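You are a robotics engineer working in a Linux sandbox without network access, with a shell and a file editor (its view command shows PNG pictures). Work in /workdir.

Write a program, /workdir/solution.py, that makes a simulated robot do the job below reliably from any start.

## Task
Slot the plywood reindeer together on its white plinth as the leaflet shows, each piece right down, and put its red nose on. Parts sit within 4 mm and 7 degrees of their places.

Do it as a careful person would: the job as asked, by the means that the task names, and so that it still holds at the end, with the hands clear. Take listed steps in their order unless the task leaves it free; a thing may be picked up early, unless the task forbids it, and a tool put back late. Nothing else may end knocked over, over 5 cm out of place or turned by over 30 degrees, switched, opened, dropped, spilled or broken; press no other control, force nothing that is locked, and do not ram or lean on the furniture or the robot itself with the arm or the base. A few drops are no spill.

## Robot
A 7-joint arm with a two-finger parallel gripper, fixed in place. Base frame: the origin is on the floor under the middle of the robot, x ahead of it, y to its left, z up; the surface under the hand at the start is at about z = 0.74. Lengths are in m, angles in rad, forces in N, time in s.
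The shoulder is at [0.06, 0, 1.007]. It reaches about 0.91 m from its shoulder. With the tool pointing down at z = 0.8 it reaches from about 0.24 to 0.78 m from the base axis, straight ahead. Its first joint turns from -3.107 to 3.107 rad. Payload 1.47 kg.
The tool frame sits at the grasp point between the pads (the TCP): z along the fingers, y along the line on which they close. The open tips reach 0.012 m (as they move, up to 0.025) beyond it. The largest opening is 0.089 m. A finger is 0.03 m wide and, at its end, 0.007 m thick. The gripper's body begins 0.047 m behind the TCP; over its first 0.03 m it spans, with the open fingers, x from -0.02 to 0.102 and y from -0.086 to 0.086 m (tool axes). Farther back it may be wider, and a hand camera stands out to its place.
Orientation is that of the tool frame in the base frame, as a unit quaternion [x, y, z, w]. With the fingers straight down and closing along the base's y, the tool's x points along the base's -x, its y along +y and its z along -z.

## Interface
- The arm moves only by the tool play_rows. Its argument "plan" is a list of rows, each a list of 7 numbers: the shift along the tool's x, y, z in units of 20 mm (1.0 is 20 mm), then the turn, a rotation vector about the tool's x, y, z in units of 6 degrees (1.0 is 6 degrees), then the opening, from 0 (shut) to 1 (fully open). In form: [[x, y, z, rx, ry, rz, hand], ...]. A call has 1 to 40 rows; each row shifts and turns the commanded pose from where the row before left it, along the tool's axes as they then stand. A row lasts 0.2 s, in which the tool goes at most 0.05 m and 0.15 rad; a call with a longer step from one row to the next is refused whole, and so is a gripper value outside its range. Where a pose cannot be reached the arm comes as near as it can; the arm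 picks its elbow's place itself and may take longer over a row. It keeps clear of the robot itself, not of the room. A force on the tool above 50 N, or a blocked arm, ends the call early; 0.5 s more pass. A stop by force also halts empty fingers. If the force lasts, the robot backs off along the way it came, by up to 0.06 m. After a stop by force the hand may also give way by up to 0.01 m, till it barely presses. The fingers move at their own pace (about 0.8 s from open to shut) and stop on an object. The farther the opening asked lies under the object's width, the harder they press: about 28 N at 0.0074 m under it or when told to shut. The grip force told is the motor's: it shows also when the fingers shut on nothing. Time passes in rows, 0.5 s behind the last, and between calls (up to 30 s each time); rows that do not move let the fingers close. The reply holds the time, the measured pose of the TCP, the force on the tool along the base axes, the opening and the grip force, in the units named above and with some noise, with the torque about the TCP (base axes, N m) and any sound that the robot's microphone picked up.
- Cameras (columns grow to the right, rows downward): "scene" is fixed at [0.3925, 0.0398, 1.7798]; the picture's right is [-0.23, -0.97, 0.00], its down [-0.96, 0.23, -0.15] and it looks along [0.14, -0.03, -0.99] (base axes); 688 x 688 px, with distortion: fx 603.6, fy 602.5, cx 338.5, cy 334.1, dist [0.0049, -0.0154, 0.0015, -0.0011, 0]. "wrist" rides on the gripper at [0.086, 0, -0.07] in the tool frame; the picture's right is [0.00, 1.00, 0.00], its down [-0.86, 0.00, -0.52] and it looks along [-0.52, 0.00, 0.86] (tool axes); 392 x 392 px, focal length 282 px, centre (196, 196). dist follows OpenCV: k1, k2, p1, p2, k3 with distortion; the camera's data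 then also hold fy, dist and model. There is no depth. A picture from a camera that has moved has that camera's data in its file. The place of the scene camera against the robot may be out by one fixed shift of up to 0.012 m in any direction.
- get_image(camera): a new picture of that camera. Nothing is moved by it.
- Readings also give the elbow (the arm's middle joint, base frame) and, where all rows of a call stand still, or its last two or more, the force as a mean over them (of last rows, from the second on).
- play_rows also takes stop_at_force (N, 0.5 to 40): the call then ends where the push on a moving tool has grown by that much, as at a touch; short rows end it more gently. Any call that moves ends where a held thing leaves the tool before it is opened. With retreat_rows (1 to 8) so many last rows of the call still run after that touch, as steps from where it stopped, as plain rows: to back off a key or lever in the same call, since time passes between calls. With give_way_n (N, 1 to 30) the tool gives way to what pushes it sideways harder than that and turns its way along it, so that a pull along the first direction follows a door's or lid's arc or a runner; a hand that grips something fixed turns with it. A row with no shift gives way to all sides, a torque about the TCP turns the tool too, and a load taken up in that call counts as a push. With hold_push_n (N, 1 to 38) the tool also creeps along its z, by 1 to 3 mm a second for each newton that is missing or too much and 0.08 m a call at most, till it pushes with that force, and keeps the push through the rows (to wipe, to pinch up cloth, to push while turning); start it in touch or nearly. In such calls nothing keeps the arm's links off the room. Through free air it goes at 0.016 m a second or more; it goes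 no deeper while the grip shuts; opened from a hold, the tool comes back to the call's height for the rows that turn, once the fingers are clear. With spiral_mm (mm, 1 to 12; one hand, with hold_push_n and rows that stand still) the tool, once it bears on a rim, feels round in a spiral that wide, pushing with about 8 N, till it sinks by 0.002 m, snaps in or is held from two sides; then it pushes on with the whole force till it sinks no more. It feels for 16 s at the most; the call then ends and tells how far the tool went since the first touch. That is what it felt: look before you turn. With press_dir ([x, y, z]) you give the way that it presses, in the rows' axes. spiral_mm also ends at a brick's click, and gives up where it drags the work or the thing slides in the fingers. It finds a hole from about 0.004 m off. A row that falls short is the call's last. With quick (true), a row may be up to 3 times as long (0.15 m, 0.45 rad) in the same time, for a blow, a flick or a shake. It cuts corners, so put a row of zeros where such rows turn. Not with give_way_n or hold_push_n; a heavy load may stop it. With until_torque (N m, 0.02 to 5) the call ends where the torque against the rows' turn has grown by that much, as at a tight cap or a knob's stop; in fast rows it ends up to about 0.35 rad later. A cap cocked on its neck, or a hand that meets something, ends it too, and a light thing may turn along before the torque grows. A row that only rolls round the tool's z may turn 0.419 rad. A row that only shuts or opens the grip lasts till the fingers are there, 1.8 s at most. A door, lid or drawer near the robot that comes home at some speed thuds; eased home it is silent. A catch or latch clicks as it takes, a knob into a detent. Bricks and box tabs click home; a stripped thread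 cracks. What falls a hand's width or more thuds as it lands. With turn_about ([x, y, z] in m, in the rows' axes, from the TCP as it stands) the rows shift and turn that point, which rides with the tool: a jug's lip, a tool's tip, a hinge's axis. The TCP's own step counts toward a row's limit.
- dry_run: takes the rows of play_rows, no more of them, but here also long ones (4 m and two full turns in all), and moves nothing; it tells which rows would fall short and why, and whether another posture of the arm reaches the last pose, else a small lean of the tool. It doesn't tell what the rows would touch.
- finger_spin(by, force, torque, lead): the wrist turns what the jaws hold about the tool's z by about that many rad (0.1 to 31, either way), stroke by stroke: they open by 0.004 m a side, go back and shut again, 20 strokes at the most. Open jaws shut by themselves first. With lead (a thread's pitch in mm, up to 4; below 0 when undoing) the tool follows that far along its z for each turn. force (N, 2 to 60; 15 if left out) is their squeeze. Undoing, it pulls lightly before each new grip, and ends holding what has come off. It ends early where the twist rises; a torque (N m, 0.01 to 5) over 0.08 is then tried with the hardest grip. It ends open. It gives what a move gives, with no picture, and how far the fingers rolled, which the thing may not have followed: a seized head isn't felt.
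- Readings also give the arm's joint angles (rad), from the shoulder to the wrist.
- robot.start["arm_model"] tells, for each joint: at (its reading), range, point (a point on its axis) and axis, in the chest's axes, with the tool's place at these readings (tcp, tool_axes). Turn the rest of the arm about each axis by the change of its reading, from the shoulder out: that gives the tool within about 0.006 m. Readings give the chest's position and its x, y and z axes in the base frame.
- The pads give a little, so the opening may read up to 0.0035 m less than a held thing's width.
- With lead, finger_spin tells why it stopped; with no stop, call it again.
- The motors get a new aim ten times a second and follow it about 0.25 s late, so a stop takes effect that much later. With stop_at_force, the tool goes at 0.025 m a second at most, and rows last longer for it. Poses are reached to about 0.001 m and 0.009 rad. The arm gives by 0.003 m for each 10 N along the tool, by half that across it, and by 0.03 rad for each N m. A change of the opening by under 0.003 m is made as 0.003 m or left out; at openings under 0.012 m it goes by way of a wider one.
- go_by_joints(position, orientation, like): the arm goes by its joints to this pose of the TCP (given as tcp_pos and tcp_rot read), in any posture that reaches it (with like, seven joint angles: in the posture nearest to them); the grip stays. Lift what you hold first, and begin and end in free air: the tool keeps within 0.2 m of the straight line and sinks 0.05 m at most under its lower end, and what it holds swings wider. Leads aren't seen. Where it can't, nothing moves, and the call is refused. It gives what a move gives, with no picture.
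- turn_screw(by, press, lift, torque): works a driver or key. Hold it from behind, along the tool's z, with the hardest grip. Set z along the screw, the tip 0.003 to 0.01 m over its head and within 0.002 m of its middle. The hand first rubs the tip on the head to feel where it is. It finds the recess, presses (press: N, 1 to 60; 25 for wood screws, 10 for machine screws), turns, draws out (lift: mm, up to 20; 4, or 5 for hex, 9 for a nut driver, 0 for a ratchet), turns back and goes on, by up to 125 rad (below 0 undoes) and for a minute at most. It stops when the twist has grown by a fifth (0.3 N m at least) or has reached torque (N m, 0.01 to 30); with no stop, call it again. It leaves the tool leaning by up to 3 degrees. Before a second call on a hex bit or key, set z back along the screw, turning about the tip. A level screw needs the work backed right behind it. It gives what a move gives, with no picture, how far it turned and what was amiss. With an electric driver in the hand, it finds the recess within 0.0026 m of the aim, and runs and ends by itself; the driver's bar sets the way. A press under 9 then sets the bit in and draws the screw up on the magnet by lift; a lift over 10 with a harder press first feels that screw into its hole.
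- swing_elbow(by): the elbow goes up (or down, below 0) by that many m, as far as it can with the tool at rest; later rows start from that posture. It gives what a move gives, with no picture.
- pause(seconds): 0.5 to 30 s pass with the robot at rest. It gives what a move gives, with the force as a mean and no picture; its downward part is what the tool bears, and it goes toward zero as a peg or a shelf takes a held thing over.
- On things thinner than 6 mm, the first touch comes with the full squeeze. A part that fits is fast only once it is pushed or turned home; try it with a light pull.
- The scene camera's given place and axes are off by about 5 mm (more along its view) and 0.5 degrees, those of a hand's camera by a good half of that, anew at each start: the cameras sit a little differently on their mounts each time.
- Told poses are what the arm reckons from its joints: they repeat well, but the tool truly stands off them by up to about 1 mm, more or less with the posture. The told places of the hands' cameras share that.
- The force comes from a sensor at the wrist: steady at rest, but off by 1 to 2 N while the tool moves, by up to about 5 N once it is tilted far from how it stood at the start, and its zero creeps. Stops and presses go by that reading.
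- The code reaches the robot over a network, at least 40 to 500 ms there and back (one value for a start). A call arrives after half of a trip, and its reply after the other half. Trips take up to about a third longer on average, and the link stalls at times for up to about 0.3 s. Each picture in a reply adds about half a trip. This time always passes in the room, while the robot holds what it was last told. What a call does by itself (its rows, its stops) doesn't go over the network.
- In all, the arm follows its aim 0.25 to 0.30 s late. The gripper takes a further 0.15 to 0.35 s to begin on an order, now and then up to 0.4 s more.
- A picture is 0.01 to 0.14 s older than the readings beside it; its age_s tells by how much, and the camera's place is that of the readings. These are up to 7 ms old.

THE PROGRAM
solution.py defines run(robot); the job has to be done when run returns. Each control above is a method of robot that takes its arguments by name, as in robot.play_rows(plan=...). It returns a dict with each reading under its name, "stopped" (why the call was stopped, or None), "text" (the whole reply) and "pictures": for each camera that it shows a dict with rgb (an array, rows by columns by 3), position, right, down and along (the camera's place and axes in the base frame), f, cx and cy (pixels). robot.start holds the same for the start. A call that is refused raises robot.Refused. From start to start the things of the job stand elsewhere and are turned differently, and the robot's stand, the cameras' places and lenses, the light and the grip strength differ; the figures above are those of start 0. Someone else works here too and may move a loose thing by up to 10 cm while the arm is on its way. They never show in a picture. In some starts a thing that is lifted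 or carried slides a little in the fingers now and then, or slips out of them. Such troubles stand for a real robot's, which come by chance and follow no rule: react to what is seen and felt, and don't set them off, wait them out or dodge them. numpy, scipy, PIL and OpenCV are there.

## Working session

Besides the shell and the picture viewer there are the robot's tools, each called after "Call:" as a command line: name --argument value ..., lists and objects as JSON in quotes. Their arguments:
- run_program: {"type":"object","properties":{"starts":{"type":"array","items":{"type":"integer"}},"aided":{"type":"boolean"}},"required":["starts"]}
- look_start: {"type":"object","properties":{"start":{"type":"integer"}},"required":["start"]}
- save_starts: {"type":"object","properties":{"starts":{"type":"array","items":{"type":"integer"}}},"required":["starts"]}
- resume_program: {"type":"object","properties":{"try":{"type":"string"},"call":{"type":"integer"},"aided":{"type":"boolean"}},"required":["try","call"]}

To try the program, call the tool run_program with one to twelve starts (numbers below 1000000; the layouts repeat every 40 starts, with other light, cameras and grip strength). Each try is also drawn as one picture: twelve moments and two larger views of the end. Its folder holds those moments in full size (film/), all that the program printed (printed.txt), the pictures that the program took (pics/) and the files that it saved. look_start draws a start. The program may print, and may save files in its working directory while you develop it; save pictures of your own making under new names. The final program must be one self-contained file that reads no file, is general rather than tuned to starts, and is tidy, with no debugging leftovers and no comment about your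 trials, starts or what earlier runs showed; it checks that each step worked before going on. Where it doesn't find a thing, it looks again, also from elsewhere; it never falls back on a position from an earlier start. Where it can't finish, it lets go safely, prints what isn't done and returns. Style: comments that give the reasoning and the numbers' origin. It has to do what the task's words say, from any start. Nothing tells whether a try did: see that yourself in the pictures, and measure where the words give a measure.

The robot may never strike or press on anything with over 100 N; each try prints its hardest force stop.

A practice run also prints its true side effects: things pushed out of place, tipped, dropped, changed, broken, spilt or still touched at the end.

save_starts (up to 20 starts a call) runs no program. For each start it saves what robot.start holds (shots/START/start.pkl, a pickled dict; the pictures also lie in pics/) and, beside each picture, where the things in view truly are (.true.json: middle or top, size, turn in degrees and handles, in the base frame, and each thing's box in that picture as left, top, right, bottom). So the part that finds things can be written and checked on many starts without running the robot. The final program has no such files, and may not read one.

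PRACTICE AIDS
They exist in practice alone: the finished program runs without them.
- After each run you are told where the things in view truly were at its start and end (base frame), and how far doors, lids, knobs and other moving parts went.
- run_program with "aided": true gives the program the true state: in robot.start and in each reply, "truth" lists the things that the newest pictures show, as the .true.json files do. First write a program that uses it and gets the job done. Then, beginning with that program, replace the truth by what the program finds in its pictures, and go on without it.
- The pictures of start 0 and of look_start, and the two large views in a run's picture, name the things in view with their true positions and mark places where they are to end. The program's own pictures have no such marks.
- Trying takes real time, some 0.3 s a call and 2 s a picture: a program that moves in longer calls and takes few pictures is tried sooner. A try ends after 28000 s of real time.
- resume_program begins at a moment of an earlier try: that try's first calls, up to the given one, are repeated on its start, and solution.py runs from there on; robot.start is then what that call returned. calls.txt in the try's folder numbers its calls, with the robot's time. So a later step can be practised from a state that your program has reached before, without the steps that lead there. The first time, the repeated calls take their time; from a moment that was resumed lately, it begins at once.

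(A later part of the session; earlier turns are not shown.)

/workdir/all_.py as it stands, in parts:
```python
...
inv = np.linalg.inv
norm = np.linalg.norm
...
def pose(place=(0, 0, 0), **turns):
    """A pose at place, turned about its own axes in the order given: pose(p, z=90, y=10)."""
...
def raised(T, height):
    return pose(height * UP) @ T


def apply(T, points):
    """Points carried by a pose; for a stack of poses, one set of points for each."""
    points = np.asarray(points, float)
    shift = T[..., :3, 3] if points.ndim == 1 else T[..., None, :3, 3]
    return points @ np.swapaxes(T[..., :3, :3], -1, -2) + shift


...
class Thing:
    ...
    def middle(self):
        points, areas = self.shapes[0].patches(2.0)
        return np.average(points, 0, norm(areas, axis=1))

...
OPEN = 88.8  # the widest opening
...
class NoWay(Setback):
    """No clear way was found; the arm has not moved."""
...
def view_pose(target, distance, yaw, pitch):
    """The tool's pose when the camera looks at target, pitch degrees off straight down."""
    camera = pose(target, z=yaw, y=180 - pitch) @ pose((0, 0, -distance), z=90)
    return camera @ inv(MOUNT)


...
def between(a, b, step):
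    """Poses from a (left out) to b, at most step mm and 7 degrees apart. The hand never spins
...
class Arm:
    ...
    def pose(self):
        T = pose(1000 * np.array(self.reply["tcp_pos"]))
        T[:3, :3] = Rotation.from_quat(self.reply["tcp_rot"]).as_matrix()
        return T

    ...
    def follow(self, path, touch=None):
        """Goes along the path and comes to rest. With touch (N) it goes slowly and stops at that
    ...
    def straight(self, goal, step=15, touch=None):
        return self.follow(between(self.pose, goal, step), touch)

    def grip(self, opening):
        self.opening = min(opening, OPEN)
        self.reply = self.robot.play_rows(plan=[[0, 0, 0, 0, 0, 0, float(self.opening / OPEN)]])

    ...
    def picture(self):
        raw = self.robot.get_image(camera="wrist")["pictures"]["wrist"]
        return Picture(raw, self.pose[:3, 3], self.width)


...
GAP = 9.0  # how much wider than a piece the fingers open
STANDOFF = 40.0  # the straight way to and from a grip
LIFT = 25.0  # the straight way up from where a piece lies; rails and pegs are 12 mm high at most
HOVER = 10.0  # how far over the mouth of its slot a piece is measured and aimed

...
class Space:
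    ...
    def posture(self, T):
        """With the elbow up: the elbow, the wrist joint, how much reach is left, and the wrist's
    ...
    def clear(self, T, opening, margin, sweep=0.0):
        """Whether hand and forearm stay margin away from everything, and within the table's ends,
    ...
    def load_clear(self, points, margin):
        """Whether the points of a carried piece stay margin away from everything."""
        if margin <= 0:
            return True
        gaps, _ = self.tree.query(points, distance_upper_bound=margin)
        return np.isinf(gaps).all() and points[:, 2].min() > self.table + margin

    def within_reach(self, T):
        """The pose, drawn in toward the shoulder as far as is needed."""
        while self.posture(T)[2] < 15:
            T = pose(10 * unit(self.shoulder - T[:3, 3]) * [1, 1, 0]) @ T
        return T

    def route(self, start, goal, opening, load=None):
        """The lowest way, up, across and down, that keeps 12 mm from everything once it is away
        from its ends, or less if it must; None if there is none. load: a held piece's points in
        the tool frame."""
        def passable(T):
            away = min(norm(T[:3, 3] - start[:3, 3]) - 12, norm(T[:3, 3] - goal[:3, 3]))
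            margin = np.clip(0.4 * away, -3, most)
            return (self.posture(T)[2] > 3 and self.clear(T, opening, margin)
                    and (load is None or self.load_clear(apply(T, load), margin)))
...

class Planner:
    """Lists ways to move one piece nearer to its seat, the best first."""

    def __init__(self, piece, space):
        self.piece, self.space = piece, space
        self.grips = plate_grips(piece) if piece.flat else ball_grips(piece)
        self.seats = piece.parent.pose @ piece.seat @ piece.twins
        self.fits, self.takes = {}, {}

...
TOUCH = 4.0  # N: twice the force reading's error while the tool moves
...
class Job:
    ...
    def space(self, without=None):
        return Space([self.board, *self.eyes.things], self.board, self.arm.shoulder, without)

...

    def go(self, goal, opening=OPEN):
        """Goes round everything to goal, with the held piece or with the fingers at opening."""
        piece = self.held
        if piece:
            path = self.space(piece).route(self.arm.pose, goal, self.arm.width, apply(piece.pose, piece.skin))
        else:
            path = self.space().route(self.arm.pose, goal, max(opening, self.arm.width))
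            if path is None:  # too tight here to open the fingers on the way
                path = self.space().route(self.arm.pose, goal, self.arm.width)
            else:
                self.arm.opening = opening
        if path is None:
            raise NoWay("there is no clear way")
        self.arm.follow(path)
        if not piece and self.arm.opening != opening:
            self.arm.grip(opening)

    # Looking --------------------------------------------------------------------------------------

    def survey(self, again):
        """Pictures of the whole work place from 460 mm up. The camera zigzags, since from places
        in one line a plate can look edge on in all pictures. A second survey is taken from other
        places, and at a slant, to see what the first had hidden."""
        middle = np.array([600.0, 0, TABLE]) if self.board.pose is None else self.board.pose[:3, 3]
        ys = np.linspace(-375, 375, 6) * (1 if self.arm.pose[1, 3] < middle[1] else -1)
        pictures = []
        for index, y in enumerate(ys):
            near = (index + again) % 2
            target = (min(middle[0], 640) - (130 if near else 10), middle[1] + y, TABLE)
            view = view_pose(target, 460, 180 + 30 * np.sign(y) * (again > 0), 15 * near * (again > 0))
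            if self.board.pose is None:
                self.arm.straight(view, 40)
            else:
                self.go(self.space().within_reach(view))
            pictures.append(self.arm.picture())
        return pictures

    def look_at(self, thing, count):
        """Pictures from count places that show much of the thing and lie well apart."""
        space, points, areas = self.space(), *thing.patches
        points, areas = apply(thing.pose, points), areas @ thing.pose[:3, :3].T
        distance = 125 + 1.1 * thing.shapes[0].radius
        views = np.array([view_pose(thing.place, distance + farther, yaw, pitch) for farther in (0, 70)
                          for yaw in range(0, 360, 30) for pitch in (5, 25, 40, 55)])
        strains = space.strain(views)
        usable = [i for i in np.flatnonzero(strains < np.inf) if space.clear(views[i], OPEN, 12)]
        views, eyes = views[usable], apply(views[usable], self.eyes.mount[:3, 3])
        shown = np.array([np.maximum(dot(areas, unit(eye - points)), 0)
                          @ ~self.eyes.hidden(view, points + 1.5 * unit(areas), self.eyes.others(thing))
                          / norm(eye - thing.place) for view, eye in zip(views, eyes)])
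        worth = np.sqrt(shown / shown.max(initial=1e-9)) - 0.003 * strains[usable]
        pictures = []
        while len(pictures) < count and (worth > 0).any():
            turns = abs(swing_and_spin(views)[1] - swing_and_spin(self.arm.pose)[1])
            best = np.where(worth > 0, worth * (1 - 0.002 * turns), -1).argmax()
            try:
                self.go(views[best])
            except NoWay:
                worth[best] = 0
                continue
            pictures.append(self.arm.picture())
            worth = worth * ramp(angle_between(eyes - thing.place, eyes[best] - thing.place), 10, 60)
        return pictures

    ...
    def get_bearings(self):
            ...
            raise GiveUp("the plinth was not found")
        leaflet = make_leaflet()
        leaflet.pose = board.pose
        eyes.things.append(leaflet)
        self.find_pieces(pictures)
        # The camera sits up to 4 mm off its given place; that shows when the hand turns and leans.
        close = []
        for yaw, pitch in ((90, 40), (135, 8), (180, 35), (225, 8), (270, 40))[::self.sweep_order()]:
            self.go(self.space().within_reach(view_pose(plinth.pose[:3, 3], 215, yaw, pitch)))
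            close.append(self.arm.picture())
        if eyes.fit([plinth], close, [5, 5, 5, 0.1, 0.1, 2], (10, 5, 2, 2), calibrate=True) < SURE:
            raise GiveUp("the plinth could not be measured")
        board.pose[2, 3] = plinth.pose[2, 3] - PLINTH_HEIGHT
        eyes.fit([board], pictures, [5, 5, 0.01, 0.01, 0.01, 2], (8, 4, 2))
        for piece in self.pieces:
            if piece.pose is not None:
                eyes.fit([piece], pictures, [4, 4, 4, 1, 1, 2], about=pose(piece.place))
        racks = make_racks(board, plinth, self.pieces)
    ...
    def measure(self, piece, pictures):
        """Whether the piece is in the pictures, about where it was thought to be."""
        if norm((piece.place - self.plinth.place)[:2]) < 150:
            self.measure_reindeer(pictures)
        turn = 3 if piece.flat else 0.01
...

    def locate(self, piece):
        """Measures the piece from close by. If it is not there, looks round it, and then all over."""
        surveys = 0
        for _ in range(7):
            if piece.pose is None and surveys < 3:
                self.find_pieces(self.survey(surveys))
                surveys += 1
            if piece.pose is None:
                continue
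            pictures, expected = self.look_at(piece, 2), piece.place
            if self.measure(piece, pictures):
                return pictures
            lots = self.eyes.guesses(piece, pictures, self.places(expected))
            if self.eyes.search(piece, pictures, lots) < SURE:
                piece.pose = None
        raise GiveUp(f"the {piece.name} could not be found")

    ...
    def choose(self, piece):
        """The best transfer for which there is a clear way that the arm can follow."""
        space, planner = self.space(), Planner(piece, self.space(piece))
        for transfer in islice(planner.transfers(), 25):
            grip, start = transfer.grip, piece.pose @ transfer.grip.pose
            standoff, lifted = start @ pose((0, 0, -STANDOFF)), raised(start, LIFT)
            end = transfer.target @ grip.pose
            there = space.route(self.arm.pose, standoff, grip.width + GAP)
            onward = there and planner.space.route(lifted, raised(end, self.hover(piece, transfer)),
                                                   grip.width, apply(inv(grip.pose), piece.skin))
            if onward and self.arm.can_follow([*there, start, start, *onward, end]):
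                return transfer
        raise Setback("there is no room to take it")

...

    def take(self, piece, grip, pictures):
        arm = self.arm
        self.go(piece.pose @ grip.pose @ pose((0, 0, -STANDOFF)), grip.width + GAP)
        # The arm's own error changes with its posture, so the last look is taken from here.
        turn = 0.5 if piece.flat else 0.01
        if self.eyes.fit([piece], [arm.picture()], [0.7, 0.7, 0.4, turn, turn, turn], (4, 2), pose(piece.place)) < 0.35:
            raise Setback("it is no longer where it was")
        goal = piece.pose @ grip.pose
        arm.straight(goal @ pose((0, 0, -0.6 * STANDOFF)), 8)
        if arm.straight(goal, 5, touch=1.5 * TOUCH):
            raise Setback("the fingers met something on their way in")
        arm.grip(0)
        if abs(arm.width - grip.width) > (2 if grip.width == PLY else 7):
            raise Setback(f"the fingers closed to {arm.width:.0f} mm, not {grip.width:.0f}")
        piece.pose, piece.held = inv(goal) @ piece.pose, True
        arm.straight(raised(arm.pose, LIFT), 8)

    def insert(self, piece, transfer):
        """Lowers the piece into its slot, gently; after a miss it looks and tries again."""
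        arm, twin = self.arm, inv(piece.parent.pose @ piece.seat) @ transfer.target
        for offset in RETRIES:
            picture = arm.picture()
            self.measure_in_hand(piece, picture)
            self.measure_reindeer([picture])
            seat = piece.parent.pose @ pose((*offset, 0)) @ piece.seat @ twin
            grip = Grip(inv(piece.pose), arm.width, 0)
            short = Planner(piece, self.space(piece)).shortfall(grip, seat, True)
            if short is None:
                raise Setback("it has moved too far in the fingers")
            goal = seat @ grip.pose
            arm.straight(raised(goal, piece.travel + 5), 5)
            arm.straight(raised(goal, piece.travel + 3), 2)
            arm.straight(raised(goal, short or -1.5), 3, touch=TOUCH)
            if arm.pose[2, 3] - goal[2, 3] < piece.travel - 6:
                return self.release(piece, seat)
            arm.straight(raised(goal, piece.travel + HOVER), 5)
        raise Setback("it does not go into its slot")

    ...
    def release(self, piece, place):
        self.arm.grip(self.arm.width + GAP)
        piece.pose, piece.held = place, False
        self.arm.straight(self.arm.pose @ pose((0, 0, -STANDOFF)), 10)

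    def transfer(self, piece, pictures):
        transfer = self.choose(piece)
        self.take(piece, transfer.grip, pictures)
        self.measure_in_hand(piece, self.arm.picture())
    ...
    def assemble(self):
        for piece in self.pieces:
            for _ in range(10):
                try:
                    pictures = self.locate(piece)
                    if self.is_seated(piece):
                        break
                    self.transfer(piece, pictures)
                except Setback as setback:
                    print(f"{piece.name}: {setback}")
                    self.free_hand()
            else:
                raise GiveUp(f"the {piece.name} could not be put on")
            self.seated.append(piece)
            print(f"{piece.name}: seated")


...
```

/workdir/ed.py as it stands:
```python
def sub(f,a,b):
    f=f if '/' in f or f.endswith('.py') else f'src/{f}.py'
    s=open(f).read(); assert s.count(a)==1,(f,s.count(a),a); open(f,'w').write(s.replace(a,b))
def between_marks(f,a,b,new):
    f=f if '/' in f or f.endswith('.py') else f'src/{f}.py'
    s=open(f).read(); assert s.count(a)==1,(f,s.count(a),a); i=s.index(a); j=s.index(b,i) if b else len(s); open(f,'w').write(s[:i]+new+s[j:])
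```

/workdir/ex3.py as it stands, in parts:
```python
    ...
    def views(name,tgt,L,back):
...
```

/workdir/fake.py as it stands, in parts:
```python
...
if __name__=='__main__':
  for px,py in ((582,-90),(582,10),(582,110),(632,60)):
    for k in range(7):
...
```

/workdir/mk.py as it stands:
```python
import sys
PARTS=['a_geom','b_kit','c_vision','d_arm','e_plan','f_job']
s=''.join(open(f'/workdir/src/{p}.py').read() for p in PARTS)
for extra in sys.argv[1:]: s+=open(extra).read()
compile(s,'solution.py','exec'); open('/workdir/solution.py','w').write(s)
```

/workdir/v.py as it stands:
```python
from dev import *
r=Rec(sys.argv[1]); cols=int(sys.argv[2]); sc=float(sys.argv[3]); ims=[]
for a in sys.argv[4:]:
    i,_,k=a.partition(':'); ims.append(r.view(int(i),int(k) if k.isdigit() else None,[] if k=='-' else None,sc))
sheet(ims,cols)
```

View /workdir/m.png

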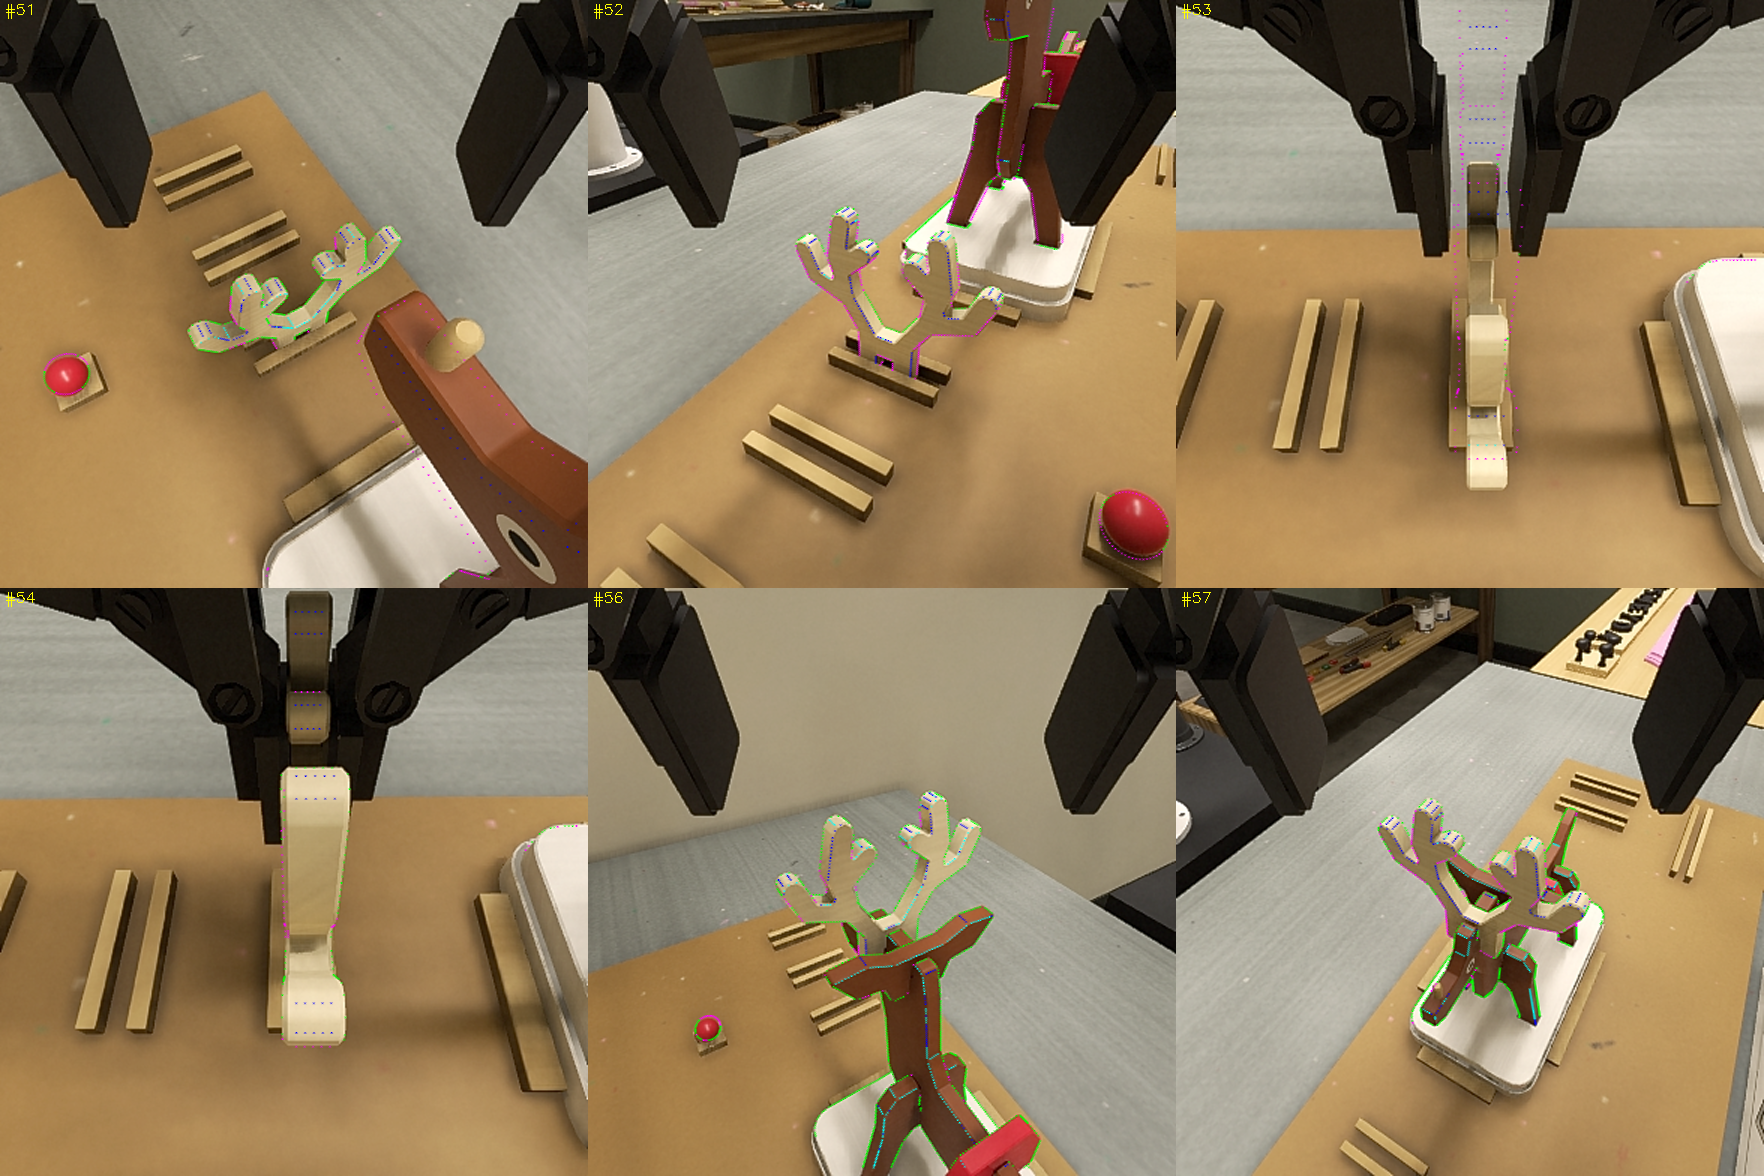

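```bash
cd /workdir; python3 - <<'E'
from ed import *
sub('e_plan','HOVER = 10.0 ','HOVER = 15.0 ')
between_marks('e_plan','    def route(self','class Planner','''    def gate(self, T, opening):
        """The pose drawn back along the fingers till the hand is 8 mm clear of everything, or as
        far as it has room to. Between there and T the hand moves straight and slowly."""
        for back in range(10, 160, 10):
            farther = T @ pose((0, 0, -10))
            if back > STANDOFF and (self.clear(T, opening, 8) or not self.clear(farther, opening, 0)):
                break
            if self.posture(farther)[2] < 3:
                break
            T = farther
        return T

    def route(self, start, goal, opening, load=None):
        """The lowest way, up, across and down, that keeps 25 mm from everything once it is away
        from its ends, or less if it must; None if there is none. load: a held piece's points in
        the tool frame."""
        def passable(T):
            away = min(norm(T[:3, 3] - start[:3, 3]) - 6, norm(T[:3, 3] - goal[:3, 3]))
            margin = np.clip(0.5 * away, -3, most)
            return (self.posture(T)[2] > 2 and self.clear(T, opening, margin)
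                    and (load is None or self.load_clear(apply(T, load), margin)))

        def free(a, b):
            path = between(a, b, 12)  # tried in a scattered order, which finds a hindrance sooner
            return all(passable(path[i]) for i in np.argsort(np.arange(len(path)) % 5, kind="stable"))

        def corner(end, height):
            """Straight over an end if that can be reached from it, else off to one side."""
            slants = np.array([(0, 0, 1), (0, -0.4, 1), (0, 0.4, 1), (-0.4, 0, 1), (0.4, 0, 1)])
            corners = (self.within_reach(pose(slant * (height - end[2, 3])) @ end) for slant in slants)
            return next((T for T in corners if free(end, T)), None)

        def through(*stops):
            """Each leg ends with two rows at rest, or the lagging arm would cut the corner."""
            step = 1.5 * most + 5 if load is None else most + 5
            return [T for a, b in zip(stops, stops[1:]) for T in (*between(a, b, step), b, b)][:-2]

        top = max(start[2, 3], goal[2, 3])
        for most in (25, 12, 5, 2):
            if free(start, goal):
                return through(start, goal)
            for height in np.arange(top, max(top + 1, self.table + 400), 30):
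                a, b = corner(start, height), corner(goal, height)
                if a is not None and b is not None and free(a, b):
                    return through(start, a, b, goal)
        return None


''')
between_marks('f_job','    def go(self','    # Looking','''    def go(self, goal):
        """Goes round everything to goal, with the fingers as they are and whatever they hold."""
        piece = self.held
        load = apply(piece.pose, piece.skin) if piece else None
        path = self.space(piece).route(self.arm.pose, goal, self.arm.width, load)
        if path is None:
            raise NoWay("there is no clear way")
        self.arm.follow(path)

    def look_from(self, view):
        """The fingers open wide, to be out of the picture's middle."""
        self.go(view)
        if self.arm.opening < OPEN:
            self.arm.grip(OPEN)
        return self.arm.picture()

''')
sub('f_job','''                self.arm.straight(view, 40)
            else:
                self.go(self.space().within_reach(view))
            pictures.append(self.arm.picture())''','''                self.arm.straight(view, 40)
                pictures.append(self.arm.picture())
            else:
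                pictures.append(self.look_from(self.space().within_reach(view)))''')
sub('f_job','''        usable = [i for i in np.flatnonzero(strains < np.inf) if space.clear(views[i], OPEN, 12)]''','''        usable = [i for i in np.flatnonzero(strains < np.inf)
                  if all(space.clear(views[i], opening, 20) for opening in (OPEN, 0))]''')
sub('f_job','''                self.go(views[best])
            except NoWay:
                worth[best] = 0
                continue
            pictures.append(self.arm.picture())
''','''                pictures.append(self.look_from(views[best]))
            except NoWay:
                worth[best] = 0
                continue
''')
sub('f_job','''            self.go(self.space().within_reach(view_pose(plinth.pose[:3, 3], 215, yaw, pitch)))
            close.append(self.arm.picture())''','''            close.append(self.look_from(self.space().within_reach(view_pose(plinth.pose[:3, 3], 215, yaw, pitch))))''')
sub('f_job','''            standoff, lifted = start @ pose((0, 0, -STANDOFF)), raised(start, LIFT)
            end = transfer.target @ grip.pose
            there = space.route(self.arm.pose, standoff, grip.width + GAP)''','''            lifted, end = raised(start, LIFT), transfer.target @ grip.pose
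            there = space.route(self.arm.pose, space.gate(start, grip.width + GAP), grip.width + GAP)''')
sub('f_job','''    def take(self, piece, grip, pictures):
        arm = self.arm
        self.go(piece.pose @ grip.pose @ pose((0, 0, -STANDOFF)), grip.width + GAP)
''','''    def take(self, piece, grip):
        arm = self.arm
        arm.grip(grip.width + GAP)
        gate = inv(piece.pose) @ self.space().gate(piece.pose @ grip.pose, arm.opening)
        self.go(piece.pose @ gate)
''')
sub('f_job','''        arm.straight(goal @ pose((0, 0, -0.6 * STANDOFF)), 8)
''','''        arm.straight(piece.pose @ gate)
''')
sub('f_job','''            arm.straight(raised(goal, piece.travel + 5), 5)
            arm.straight(raised(goal, piece.travel + 3), 2)
            arm.straight(raised(goal, short or -1.5), 3, touch=TOUCH)
''','''            if not arm.straight(raised(goal, piece.travel + 5), 5, touch=TOUCH):
                arm.straight(raised(goal, short or -1.5), 3, touch=TOUCH)
''')
sub('f_job','''        self.arm.straight(self.arm.pose @ pose((0, 0, -STANDOFF)), 10)

    def transfer(self, piece, pictures):
        transfer = self.choose(piece)
        self.take(piece, transfer.grip, pictures)''','''        self.arm.straight(self.space().gate(self.arm.pose, self.arm.opening), 10)

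    def transfer(self, piece):
        transfer = self.choose(piece)
        self.take(piece, transfer.grip)''')
sub('f_job','''                    pictures = self.locate(piece)
''','''                    self.locate(piece)
''')
sub('f_job','self.transfer(piece, pictures)','self.transfer(piece)')
sub('f_job','''            if self.measure(piece, pictures):
                return pictures''','''            if self.measure(piece, pictures):
                return''')
sub('f_job','''            print(f"{piece.name}: seated")
''','')
sub('fake.py','(632,60))','(632,60))') if 0 else None
E
python3 fake.py | cut -c1-12,150-220; python3 mk.py harness.py
```

```text
front legs S46, 0) short 0.0 tilt0 0.1 (19, 889) 0.1
hind legs SE) short 0.0 tilt0 0.1 (18, 889) 0.1
body SEAT w9t 0.0 tilt0 0.1 (21, 955) 0.1
saddle SEAT 2) short 0.0 tilt0 0.1 (24, 1021) 0.1
ears SEAT w9, 0) short 0.0 tilt0 0.0 (23, 1028) 0.1
antlers SEAT, 67, 0) short 0.0 tilt0 0.1 (17, 1018) 0.1
nose SEAT w20) short 0.0 tilt0 0.2 (20, 977) 0.0
front legs S0) short 0.0 tilt0 0.1 (19, 889) 0.1
hind legs SE0) short 0.0 tilt0 0.1 (18, 889) 0.1
body SEAT w9t 0.0 tilt0 0.1 (21, 955) 0.1
saddle SEAT 0) short 0.0 tilt0 0.1 (24, 1021) 0.1
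ears SEAT w9) short 0.0 tilt0 0.0 (23, 1028) 0.1
antlers SEAT, 0) short 0.0 tilt0 0.1 (17, 1018) 0.0
nose SEAT w2) short 0.0 tilt0 0.2 (22, 977) 0.0
front legs S0) short 0.0 tilt0 0.1 (19, 889) 0.1
hind legs SE0) short 0.0 tilt0 0.1 (18, 889) 0.1
body SEAT w9hort 0.0 tilt0 0.1 (21, 1009) 0.1
saddle SEAT , 2) short 0.0 tilt0 0.1 (24, 1021) 0.1
ears SEAT w90) short 0.0 tilt0 0.0 (23, 1028) 0.1
antlers SEAT) short 0.0 tilt0 0.1 (17, 1018) 0.0
nose SEAT w2short 0.0 tilt0 0.2 (22, 977) 0.0
front legs S0) short 0.0 tilt0 0.1 (19, 889) 0.1
hind legs SE) short 0.0 tilt0 0.1 (18, 889) 0.1
body SEAT w9hort 0.0 tilt0 0.1 (21, 1008) 0.1
saddle SEAT ) short 0.0 tilt0 0.1 (24, 1021) 0.1
ears SEAT w9) short 0.0 tilt0 0.0 (23, 1028) 0.1
antlers SEAT, 0) short 0.0 tilt0 0.1 (17, 1018) 0.0
nose SEAT w2short 0.0 tilt0 0.2 (22, 977) 0.0
```

Call:
run_program --starts '[0,1,2,3,8,21]' --aided true

```text
start 0: the program ran to its end; ended at 393 s after 196 calls; force stops 0; side effects: none; picture: runs/021_start0/film.png
truly, at the start (base frame, m): pair of reindeer legs middle [0.567, 0.335, 0.8], turned -90.0 degrees; pair of reindeer legs middle [0.567, 0.275, 0.8], turned -90.0 degrees; reindeer body middle [0.697, 0.262, 0.812], turned -90.0 degrees; reindeer saddle middle [0.567, -0.245, 0.772], turned -90.0 degrees; reindeer ears middle [0.567, -0.31, 0.764], turned -90.0 degrees; reindeer antlers middle [0.567, -0.18, 0.794], turned -90.0 degrees; reindeer nose middle [0.687, -0.215, 0.766], turned -90.0 degrees; reindeer plinth middle [0.582, 0.01, 0.762], turned -90.0 degrees; reindeer work board middle [0.637, 0.01, 0.752], turned -90.0 degrees
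truly, at the end (base frame, m): pair of reindeer legs middle [0.582, 0.055, 0.814], turned -90.0 degrees; pair of reindeer legs middle [0.582, -0.035, 0.814], turned -90.0 degrees; reindeer body middle [0.582, -0.013, 0.884], turned -90.0 degrees; reindeer saddle middle [0.583, 0.018, 0.865], turned -90.0 degrees; reindeer ears middle [0.582, -0.05, 0.94], turned -90.0 degrees; reindeer antlers middle [0.582, -0.074, 0.967], turned -90.0 degrees; reindeer nose middle [0.582, -0.113, 0.934], turned -146.0 degrees; reindeer plinth middle [0.582, 0.01, 0.762], turned -90.0 degrees; reindeer work board middle [0.637, 0.01, 0.752], turned -90.0 degrees

start 1: the program ran to its end; ended at 494 s after 220 calls; force stops 0; side effects: none; picture: runs/021_start1/film.png
truly, at the start (base frame, m): pair of reindeer legs middle [0.567, 0.285, 0.8], turned -90.0 degrees; pair of reindeer legs middle [0.567, 0.225, 0.8], turned -90.0 degrees; reindeer body middle [0.697, 0.212, 0.812], turned -90.0 degrees; reindeer saddle middle [0.567, -0.295, 0.772], turned -90.0 degrees; reindeer ears middle [0.567, -0.36, 0.764], turned -90.0 degrees; reindeer antlers middle [0.567, -0.23, 0.794], turned -90.0 degrees; reindeer nose middle [0.687, -0.265, 0.766], turned -90.0 degrees; reindeer plinth middle [0.582, -0.04, 0.762], turned -90.0 degrees
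truly, at the end (base frame, m): pair of reindeer legs middle [0.582, -0.085, 0.814], turned -90.0 degrees; pair of reindeer legs middle [0.582, 0.005, 0.814], turned -90.0 degrees; reindeer body middle [0.582, -0.063, 0.884], turned -90.0 degrees; reindeer saddle middle [0.582, -0.033, 0.865], turned -90.0 degrees; reindeer ears middle [0.582, -0.1, 0.94], turned -90.0 degrees; reindeer antlers middle [0.582, -0.124, 0.967], turned -90.0 degrees; reindeer nose middle [0.583, -0.163, 0.934], turned -154.0 degrees; reindeer plinth middle [0.582, -0.04, 0.762], turned -90.0 degrees; reindeer work board middle [0.637, -0.04, 0.752], turned -90.0 degrees; reindeer leaflet middle [0.894, -0.071, 0.873], turned -90.0 degrees
ears: stopped in row 5: the held thing left the tool; the commanded pose is now the measured one

start 2: the program ran to its end; ended at 426 s after 200 calls; force stops 0; side effects: none; picture: runs/021_start2/film.png
truly, at the start (base frame, m): pair of reindeer legs middle [0.567, 0.285, 0.8], turned -90.0 degrees; pair of reindeer legs middle [0.567, 0.225, 0.8], turned -90.0 degrees; reindeer body middle [0.697, 0.212, 0.812], turned -90.0 degrees; reindeer saddle middle [0.567, -0.295, 0.772], turned -90.0 degrees; reindeer ears middle [0.567, -0.36, 0.764], turned -90.0 degrees; reindeer antlers middle [0.567, -0.23, 0.794], turned -90.0 degrees; reindeer nose middle [0.687, -0.265, 0.766], turned -90.0 degrees; reindeer plinth middle [0.582, -0.04, 0.762], turned -90.0 degrees; reindeer work board middle [0.637, -0.04, 0.752], turned -90.0 degrees
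truly, at the end (base frame, m): pair of reindeer legs middle [0.583, -0.085, 0.814], turned -90.0 degrees; pair of reindeer legs middle [0.583, 0.005, 0.814], turned -90.0 degrees; reindeer body middle [0.583, -0.063, 0.884], turned -90.0 degrees; reindeer saddle middle [0.583, -0.032, 0.865], turned -90.0 degrees; reindeer ears middle [0.583, -0.1, 0.94], turned -90.0 degrees; reindeer antlers middle [0.567, -0.23, 0.794], turned -90.0 degrees; reindeer nose middle [0.687, -0.265, 0.766], turned -90.0 degrees; reindeer work board middle [0.637, -0.04, 0.752], turned -90.0 degrees; reindeer plinth middle [0.583, -0.04, 0.762], turned -90.0 degrees; reindeer leaflet middle [0.899, -0.012, 0.873], turned -91.0 degrees
Not done: the antlers could not be found

start 3: the program ran to its end; ended at 185 s after 106 calls; force stops 0; side effects: none; picture: runs/021_start3/film.png
truly, at the start (base frame, m): pair of reindeer legs middle [0.617, 0.385, 0.8], turned -90.0 degrees; pair of reindeer legs middle [0.617, 0.325, 0.8], turned -90.0 degrees; reindeer body middle [0.747, 0.312, 0.812], turned -90.0 degrees; reindeer saddle middle [0.617, -0.195, 0.772], turned -90.0 degrees; reindeer ears middle [0.617, -0.26, 0.764], turned -90.0 degrees; reindeer antlers middle [0.617, -0.13, 0.794], turned -90.0 degrees; reindeer nose middle [0.737, -0.165, 0.766], turned -90.0 degrees; reindeer plinth middle [0.632, 0.06, 0.762], turned -90.0 degrees
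truly, at the end (base frame, m): pair of reindeer legs middle [0.613, 0.203, 0.768], turned -90.0 degrees; pair of reindeer legs middle [0.632, 0.015, 0.814], turned -90.0 degrees; reindeer body middle [0.747, 0.312, 0.812], turned -90.0 degrees; reindeer saddle middle [0.617, -0.195, 0.772], turned -90.0 degrees; reindeer ears middle [0.617, -0.26, 0.764], turned -90.0 degrees; reindeer antlers middle [0.617, -0.13, 0.794], turned -90.0 degrees; reindeer nose middle [0.737, -0.165, 0.766], turned -90.0 degrees
hind legs: stopped in row 12: the held thing left the tool; the commanded pose is now the measured one
hind legs: stopped in row 5: the held thing left the tool; the commanded pose is now the measured one
hind legs: the arm fell short of its goal
hind legs: the arm fell short of its goal
hind legs: the arm fell short of its goal
hind legs: the arm fell short of its goal
hind legs: the arm fell short of its goal
hind legs: the arm fell short of its goal
hind legs: the arm fell short of its goal
hind legs: the arm fell short of its goal
Not done: the hind legs could not be put on

start 8: the program ran to its end; ended at 518 s after 252 calls; force stops 0; side effects: none; picture: runs/021_start8/film.png
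truly, at the start (base frame, m): pair of reindeer legs middle [0.567, 0.335, 0.8], turned -90.0 degrees; pair of reindeer legs middle [0.567, 0.275, 0.8], turned -90.0 degrees; reindeer body middle [0.697, 0.262, 0.812], turned -90.0 degrees; reindeer saddle middle [0.567, -0.245, 0.772], turned -90.0 degrees; reindeer ears middle [0.567, -0.31, 0.764], turned -90.0 degrees; reindeer antlers middle [0.567, -0.18, 0.794], turned -90.0 degrees; reindeer nose middle [0.687, -0.215, 0.766], turned -90.0 degrees; reindeer plinth middle [0.582, 0.01, 0.762], turned -90.0 degrees; reindeer work board middle [0.637, 0.01, 0.752], turned -90.0 degrees
truly, at the end (base frame, m): pair of reindeer legs middle [0.582, 0.055, 0.814], turned -90.0 degrees; reindeer body middle [0.582, -0.013, 0.884], turned -90.0 degrees; reindeer ears middle [0.582, -0.05, 0.94], turned -90.0 degrees; reindeer antlers middle [0.581, -0.074, 0.967], turned -90.0 degrees; reindeer nose middle [0.362, -0.122, 0.75], turned -5.0 degrees; reindeer plinth middle [0.582, 0.01, 0.762], turned -90.0 degrees; reindeer work board middle [0.637, 0.01, 0.752], turned -90.0 degrees
nose: stopped in row 17: the held thing left the tool; the commanded pose is now the measured one
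nose: it does not go into its slot
 line 1553, in g
    try: out = f(self, *a, **k)
               ~^^^^^^^^^^^^^^^
  File "solution.py", line 1461, in free_hand
    self.go(raised(transfer.target @ grip.pose, LIFT))
    ~~~~~~~^^^^^^^^^^^^^^^^^^^^^^^^^^^^^^^^^^^^^^^^^^^
  File "solution.py", line 1212, in go
    self.arm.follow(path)
    ~~~~~~~~~~~~~~~^^^^^^
  File "solution.py", line 1577, in _follow2
    out = _follow(self, path, touch, *a, **k)
  File "solution.py", line 840, in follow
    raise Setback(stopped)
<run_path>.Setback: stopped in row 24: the held thing left the tool; the commanded pose is now the measured one

start 21: the program ran to its end; ended at 950 s after 538 calls; force stops 0; side effects: none; picture: runs/021_start21/film.png
truly, at the start (base frame, m): pair of reindeer legs middle [0.567, 0.435, 0.8], turned -90.0 degrees; pair of reindeer legs middle [0.567, 0.375, 0.8], turned -90.0 degrees; reindeer body middle [0.697, 0.362, 0.812], turned -90.0 degrees; reindeer saddle middle [0.567, -0.145, 0.772], turned -90.0 degrees; reindeer ears middle [0.567, -0.21, 0.764], turned -90.0 degrees; reindeer antlers middle [0.567, -0.08, 0.794], turned -90.0 degrees; reindeer nose middle [0.687, -0.115, 0.766], turned -90.0 degrees; reindeer plinth middle [0.582, 0.11, 0.762], turned -90.0 degrees; reindeer work board middle [0.637, 0.11, 0.752], turned -90.0 degrees
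truly, at the end (base frame, m): pair of reindeer legs middle [0.582, 0.066, 0.814], turned -90.0 degrees; pair of reindeer legs middle [0.583, 0.156, 0.814], turned -90.0 degrees; reindeer body middle [0.582, 0.088, 0.884], turned -91.0 degrees; reindeer saddle middle [0.583, 0.118, 0.865], turned -91.0 degrees; reindeer ears middle [0.582, 0.05, 0.94], turned -91.0 degrees; reindeer antlers middle [0.567, -0.08, 0.794], turned -90.0 degrees; reindeer nose middle [0.687, -0.115, 0.766], turned -90.0 degrees; reindeer plinth middle [0.583, 0.111, 0.762], turned -90.0 degrees; reindeer work board middle [0.637, 0.11, 0.752], turned -90.0 degrees; reindeer leaflet middle [0.892, 0.11, 0.873], turned -90.0 degrees
front legs: it does not go into its slot
front legs: it does not go into its slot
hind legs: it does not go into its slot
Not done: the ears could not be put on
```

```bash
cd /workdir; cat > lg.sh <<'E'
#!/bin/bash
# lg.sh run from to : compact log
awk -v a=${2:-0} -v b=${3:-99999} '$1+0>=a && $1+0<=b' runs/$1/log.txt | grep -v -E "is_seated.*False|grip\(.*None  (1[78]|9\.2|8\.8|88)|locate\(|look_at|take\(|insert\(|release\(" | sed -e 's/stopped in row/row/; s/; the commanded.*\[/ [/; s/  */ /g' | cut -c1-${4:-190}
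E
chmod +x lg.sh; ./lg.sh 021_start21 0 250 | head -90
```

```text
 0.0 c0 get_bearings()
 3.5 c1 survey(0)
 17.5 c13 survey -> [#0 #1 #2 #3 #4 #5] 
 17.5 c13 fit plinth [#0 #1 #2 #3 #4 #5] 0.98 moved[ 1.2 0.9 -7. -0. 0.1 -0. ] 
 17.5 c13 find_pieces([#0 #1 #2 #3 #4 #5])
 17.5 c13 search(body, [#0 #1 #2 #3 #4 #5]) -> 0.78 (2.0s) body: [697.2 362.5 804.8] yaw-89.7 tilt0.6 err[ 0.2 0.5 -7.2] T:yaw-90.0 tilt0
 17.5 c13 search(front legs, [#0 #1 #2 #3 #4 #5]) -> 0.87 (1.5s) front legs: [566.5 436.1 794.2] yaw0.3 tilt0.4 err[-0.5 1.1 -5.8] T:yaw-90.0 tilt0
 17.5 c13 search(hind legs, [#0 #1 #2 #3 #4 #5]) -> 0.82 (1.4s) hind legs: [566.7 375.7 794.9] yaw-0.0 tilt0.0 err[-0.3 0.7 -5.1] T:yaw-90.0 tilt0
 17.5 c13 search(antlers, [#0 #1 #2 #3 #4 #5]) -> 0.66 (1.5s) antlers: [566.3 -79.5 789. ] yaw-179.9 tilt0.1 err[-0.7 0.5 -5. ] T:yaw-90.0 tilt0
 17.5 c13 search(saddle, [#0 #1 #2 #3 #4 #5]) -> 0.81 (1.3s) saddle: [ 566.1 -144.5 766.9] yaw-0.2 tilt0.1 err[-0.9 0.5 -5.1] T:yaw-90.0 tilt0
 17.5 c13 search(ears, [#0 #1 #2 #3 #4 #5]) -> 0.84 (1.2s) ears: [ 566. -208.5 758.2] yaw-0.1 tilt3.9 err[-1. 1.5 -5.8] T:yaw-90.0 tilt0
 17.5 c13 search(nose, [#0 #1 #2 #3 #4 #5]) -> 0.99 nose: [ 686. -114.4 761.2] yaw10.2 tilt0.0 err[-1. 0.6 -4.8] T:yaw-90.0 tilt0
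 46.9 c23 fit plinth [#6 #7 #8 #9 #10] 0.87 moved[-0. -1.5 5.9 -0.1 0.2 -1.5] mount[ 3.9 -1. -3.6 -0.2 -0.6 1.3]
 46.9 c23 fit board [#0 #1 #2 #3 #4 #5] 0.39 moved[ 1.3 1. -0. -0. -0. -0.5] 
 46.9 c23 fit front legs [#0 #1 #2 #3 #4 #5] 0.72 moved[4.5 0.4 6.8 0.3 0.4 0.2] 
 46.9 c23 fit hind legs [#0 #1 #2 #3 #4 #5] 0.74 moved[ 3.6 -1.8 10.8 -0.1 0.1 -1.7] 
 46.9 c23 fit body [#0 #1 #2 #3 #4 #5] 0.50 moved[ 2. -4.9 0.9 3.1 0.5 -0.9] 
 46.9 c23 fit saddle [#0 #1 #2 #3 #4 #5] 0.40 moved[-2.4 -0. 1.6 0.1 0.1 1.7] 
 46.9 c23 fit ears [#0 #1 #2 #3 #4 #5] 0.56 moved[-3.7 1.6 3.1 0.2 0.4 -2. ] 
 46.9 c23 fit antlers [#0 #1 #2 #3 #4 #5] 0.56 moved[-5.1 1. 7.1 -0.2 -0.6 -1.5] 
 46.9 c23 fit nose [#0 #1 #2 #3 #4 #5] 0.40 moved[-1.4 -2.2 2.4 -0. 0. 0. ] 
 57.4 c27 fit front legs [#11 #12] 0.83 moved[-4.1 -2.8 -4.1 -0.2 -0.6 -2.3] 
 57.4 c27 locate -> None front legs: [567. 433.7 796.9] yaw-1.8 tilt0.4 err[-0. -1.3 -3.1] T:yaw-90.0 tilt0
 57.4 c28 choose(front legs) -> <SEAT grip(w9 c6 tip[-0. 0. 62.] z[ -0. 0. -10.]) to [580.1 64.2 848.6] spin-8 lean0> 
 64.4 c31 fit front legs [#13] 0.91 moved[-0.4 -1.3 0. -0.4 -0.2 0.3] 
 69.1 c33 guarded False off [-0. 0. -0.5] [-0.3 0.1 0.2]
 72.4 c36 fit front legs [#14] 0.79 moved[-0.3 1.2 -0.8 0. -0. -0.5] 
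 72.4 c36 fit front legs [#14] 0.78 moved[-0.1 1.2 -0.4 -0. -0.1 -0.5] 
 72.4 c36 measure_in_hand(front legs, #14) -> 0.79 [ 0.3 1.2 86. 180. 0.8 -0. ] front legs*: [565.5 431.8 822.7] yaw-1.8 tilt0.0 err[-1.5 -2.2 -3.3] T:yaw-91.0 tilt0
 79.1 c38 fit front legs [#15] 0.79 moved[-0.2 -0. -0. -0.1 0.2 -0.2] 
 79.1 c38 fit front legs [#15] 0.70 moved[-0.1 0.1 -0.1 -0.1 0.1 -0.1] 
 79.1 c38 measure_in_hand(front legs, #15) -> 0.79 [ 0.3 1.2 86. -179.9 -1.1 -0.2] front legs*: [578.8 64.7 840. ] yaw-2.0 tilt0.3 err[-2.2 -2.3 -2. ] T:yaw-91.0 tilt0
 79.1 c38 fit plinth [#15] 0.98 moved[ 1.2 -0.7 0.5 -0. 0. 0.1] 
 81.0 c39 guarded False off [ 0.1 0.4 -0.4] [-0.1 0.6 -0.2]
 81.0 c40 !stopped row 6: the force on the tool changed by as much as was asked [-0.6 0.2 0.2]
 82.8 c40 guarded True off [ 0.6 -1.1 9.7] [-0.6 0.2 0.2]
 84.7 c42 fit front legs [#16] 0.79 moved[ 0.1 -0. -0.1 -0.2 -0.3 -0.1] 
 84.7 c42 fit front legs [#16] 0.73 moved[-0.1 0. -0.5 -0.2 -0.1 -0.1] 
 84.7 c42 measure_in_hand(front legs, #16) -> 0.79 [ 0.4 1. 86. -179.7 -1.3 0.2] front legs*: [581. 64.7 840.6] yaw-1.6 tilt0.4 err[-2. -2.3 -2.4] T:yaw-91.0 tilt0
 84.7 c42 fit plinth [#16] 0.99 moved[ 0.3 0.1 0.1 0. -0. -0.1] 
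 86.6 c43 guarded False off [-0.4 -0.5 -0.5] [-0.3 0.2 0.2]
 86.6 c44 !stopped row 5: the force on the tool changed by as much as was asked [-0.3 -0.2 0.1]
 88.2 c44 guarded True off [-0.1 -0.7 9.2] [-0.3 -0.2 0.1]
 90.1 c46 fit front legs [#17] 0.84 moved[-0.1 -0. 0.1 -0.1 0. -0.1] 
 90.1 c46 fit front legs [#17] 0.84 moved[-0.2 -0. -0.9 -0.2 -0.3 -0.1] 
 90.1 c46 measure_in_hand(front legs, #17) -> 0.84 [ 0.5 1. 86. -179.6 -1.4 0.1] front legs*: [581.6 64.6 840.2] yaw-1.7 tilt0.3 err[-2.4 -1.4 -2.8] T:yaw-91.0 tilt0
 90.1 c46 fit plinth [#17] 0.99 moved[-0. 0.2 0.1 0. 0. -0. ] 
 91.8 c47 guarded False off [ 0. -0.4 0.3] [-0.6 0.5 0.1]
 91.8 c48 !stopped row 6: the force on the tool changed by as much as was asked [-0.5 0.1 0.2]
 93.6 c48 guarded True off [-0.1 -0.8 9.4] [-0.5 0.1 0.2]
 95.4 c50 fit front legs [#18] 0.83 moved[-0.3 -0.1 0.1 0.1 0.4 -0.1] 
 95.4 c50 fit front legs [#18] 0.71 moved[-0.2 0. 0. 0.2 0.2 0. ] 
 95.4 c50 measure_in_hand(front legs, #18) -> 0.83 [ 0.6 1. 86.1 -179.7 -1.5 -0.4] front legs*: [581. 64.3 840.7] yaw-1.9 tilt1.0 err[-3. -1.7 -3.3] T:yaw-91.0 tilt1
 95.4 c50 fit plinth [#18] 1.00 moved[ 0. -0.1 -0.3 0. 0. -0. ] 
 97.3 c51 guarded False off [ 0.3 -0.7 -0. ] [-0.1 0.2 0.1]
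 97.3 c52 !stopped row 5: the force on the tool changed by as much as was asked [-0.1 0. 0.8]
 98.9 c52 guarded True off [ 0.3 0.4 11.8] [-0.1 0. 0.8]
 100.8 c54 fit front legs [#19] 0.79 moved[-0.3 -0. 0.1 0.2 0.4 -0.1] 
 100.8 c54 fit front legs [#19] 0.70 moved[-0. 0. 0.1 0.2 0.1 0. ] 
 100.8 c54 measure_in_hand(front legs, #19) -> 0.79 [ 0.6 1. 86.3 -179.8 -1.6 -1.1] front legs*: [580.6 63.7 840. ] yaw-1.9 tilt0.5 err[-2.4 -2.3 -3. ] T:yaw-91.0 tilt0
 100.8 c54 fit plinth [#19] 1.00 moved[ 0.4 -0.1 0.1 0. 0. -0. ] 
 102.7 c55 guarded False off [-0.3 0.2 -0.3] [0. 0.2 0.2]
 102.7 c56 !stopped row 5: the force on the tool changed by as much as was asked [-0.3 -0.4 0.4]
 104.2 c56 guarded True off [ 0.3 0.1 11.1] [-0.3 -0.4 0.4]
 106.1 c58 fit front legs [#20] 0.80 moved[-0.2 -0. 0.1 -0. 0.3 -0. ] 
 106.1 c58 fit front legs [#20] 0.70 moved[ 0.2 0. 0.1 0. -0.3 -0. ] 
 106.1 c58 measure_in_hand(front legs, #20) -> 0.80 [ 0.6 1. 86.4 -179.8 -1.7 -1.6] front legs*: [582.8 63.9 840.1] yaw-1.4 tilt0.4 err[-3.2 -2.1 -2.9] T:yaw-90.0 tilt0
 106.1 c58 fit plinth [#20] 1.00 moved[-0.5 0. -0.1 0. 0. -0. ] 
 108.0 c59 guarded False off [-0.4 0.2 0.6] [-0.1 -0.3 0. ]
 108.0 c60 !stopped row 6: the force on the tool changed by as much as was asked [-0.5 -0.4 0.3]
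 109.8 c60 guarded True off [ 0.1 -0.6 9. ] [-0.5 -0.4 0.3]
 111.6 c62 fit front legs [#21] 0.82 moved[-0.1 -0. 0.1 0. 0.2 -0. ] 
 111.6 c62 fit front legs [#21] 0.73 moved[ 0.2 0. 0.2 0. -0.2 -0. ] 
 111.6 c62 measure_in_hand(front legs, #21) -> 0.82 [ 0.6 1. 86.4 -179.8 -1.7 -1.9] front legs*: [580.3 63.9 839.8] yaw-1.5 tilt0.5 err[-2.7 -2.1 -3.2] T:yaw-90.0 tilt0
 111.6 c62 fit plinth [#21] 1.00 moved[ 0.2 -0.1 -0.1 0. 0. 0. ] 
 113.5 c63 guarded False off [-0.6 0.4 0.4] [-0.3 0.1 -0.1]
 113.5 c64 !stopped row 6: the force on the tool changed by as much as was asked [-0.4 0.1 -0.2]
 115.2 c64 guarded True off [ 0.3 1.1 10.3] [-0.4 0.1 -0.2]
 117.1 c66 fit front legs [#22] 0.69 moved[-0.2 -0. 0. 0.1 0.2 -0. ] 
 117.1 c66 fit front legs [#22] 0.66 moved[ 0.2 -0. 0.2 0.2 -0.2 0. ] 
 117.1 c66 measure_in_hand(front legs, #22) -> 0.69 [ 0.7 1. 86.5 -179.9 -1.7 -2.3] front legs*: [581. 61.4 840.8] yaw-2.1 tilt0.6 err[-3. -1.6 -3.2] T:yaw-91.0 tilt0
 117.1 c66 fit plinth [#22] 1.00 moved[ 0.3 -0.2 0.2 -0. 0. 0. ] 
 119.0 c67 guarded False off [ 0. -0.6 -0.2] [-0.1 0.4 0.1]
 119.0 c68 !stopped row 6: the force on the tool changed by as much as was asked [-0.1 0.1 0.5]
 120.7 c68 guarded True off [ 0.2 0.6 11.2] [-0.1 0.1 0.5]
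 122.5 c70 fit front legs [#23] 0.86 moved[ 0. -0. 0. -0.1 -0. -0.1] 
 122.5 c70 fit front legs [#23] 0.73 moved[ 0.2 0. 0. -0.1 -0.2 -0. ] 
 122.5 c70 measure_in_hand(front legs, #23) -> 0.86 [ 0.6 0.9 86.5 -179.8 -1.8 -2.2] front legs*: [581.8 64.9 840.1] yaw-1.6 tilt0.6 err[-3.2 -2.1 -2.9] T:yaw-90.0 tilt1
 122.5 c70 fit plinth [#23] 1.00 moved[-0.3 0.4 0. -0. -0. -0. ] 
 124.5 c71 guarded False off [-0.1 0.2 -0.7] [-0.3 0.3 0. ]
```

```bash
cd /workdir; python3 v.py 021_start21 3 1.5 6:11 7:11 8:11 9:11 10:11 2:6; grep -h "mount" runs/02*/log.txt
```

```text
  48.3 c23   fit plinth [#6 #7 #8 #9 #10] 0.96 moved[-1.5 -2.1  4.4 -0.1 -0.1  0.5] mount[ 2.2  2.7 -4.1  0.2  0.1 -0.1]
  46.7 c23   fit plinth [#6 #7 #8 #9 #10] 0.98 moved[ 1.  -0.9  0.2 -0.  -0.  -0.2] mount[ 1.7 -0.6  0.3 -0.  -0.1  0.4]
  52.5 c23   fit plinth [#6 #7 #8 #9 #10] 0.99 moved[ 3.5 -0.7  4.3 -0.  -0.   0.2] mount[ 0.6 -1.4 -3.   0.3 -0.  -0.1]
  49.3 c23   fit plinth [#6 #7 #8 #9 #10] 0.98 moved[ 1.5 -1.9  1.8  0.   0.  -0. ] mount[ 1.7 -2.  -1.4  0.   0.1  0.1]
  46.9 c23   fit plinth [#6 #7 #8 #9 #10] 0.87 moved[-0.  -1.5  5.9 -0.1  0.2 -1.5] mount[ 3.9 -1.  -3.6 -0.2 -0.6  1.3]
  46.0 c23   fit plinth [#6 #7 #8 #9 #10] 0.97 moved[ 0.6  0.5 -2.3 -0.  -0.  -0.3] mount[ 1.2  0.8  2.6  0.1 -0.2  0.2]
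  49.2 c23   fit plinth [#6 #7 #8 #9 #10] 0.92 moved[-2.1 -2.9  7.  -0.   0.   0.4] mount[ 2.2  2.5 -5.2  0.1  0.2 -0.4]
```

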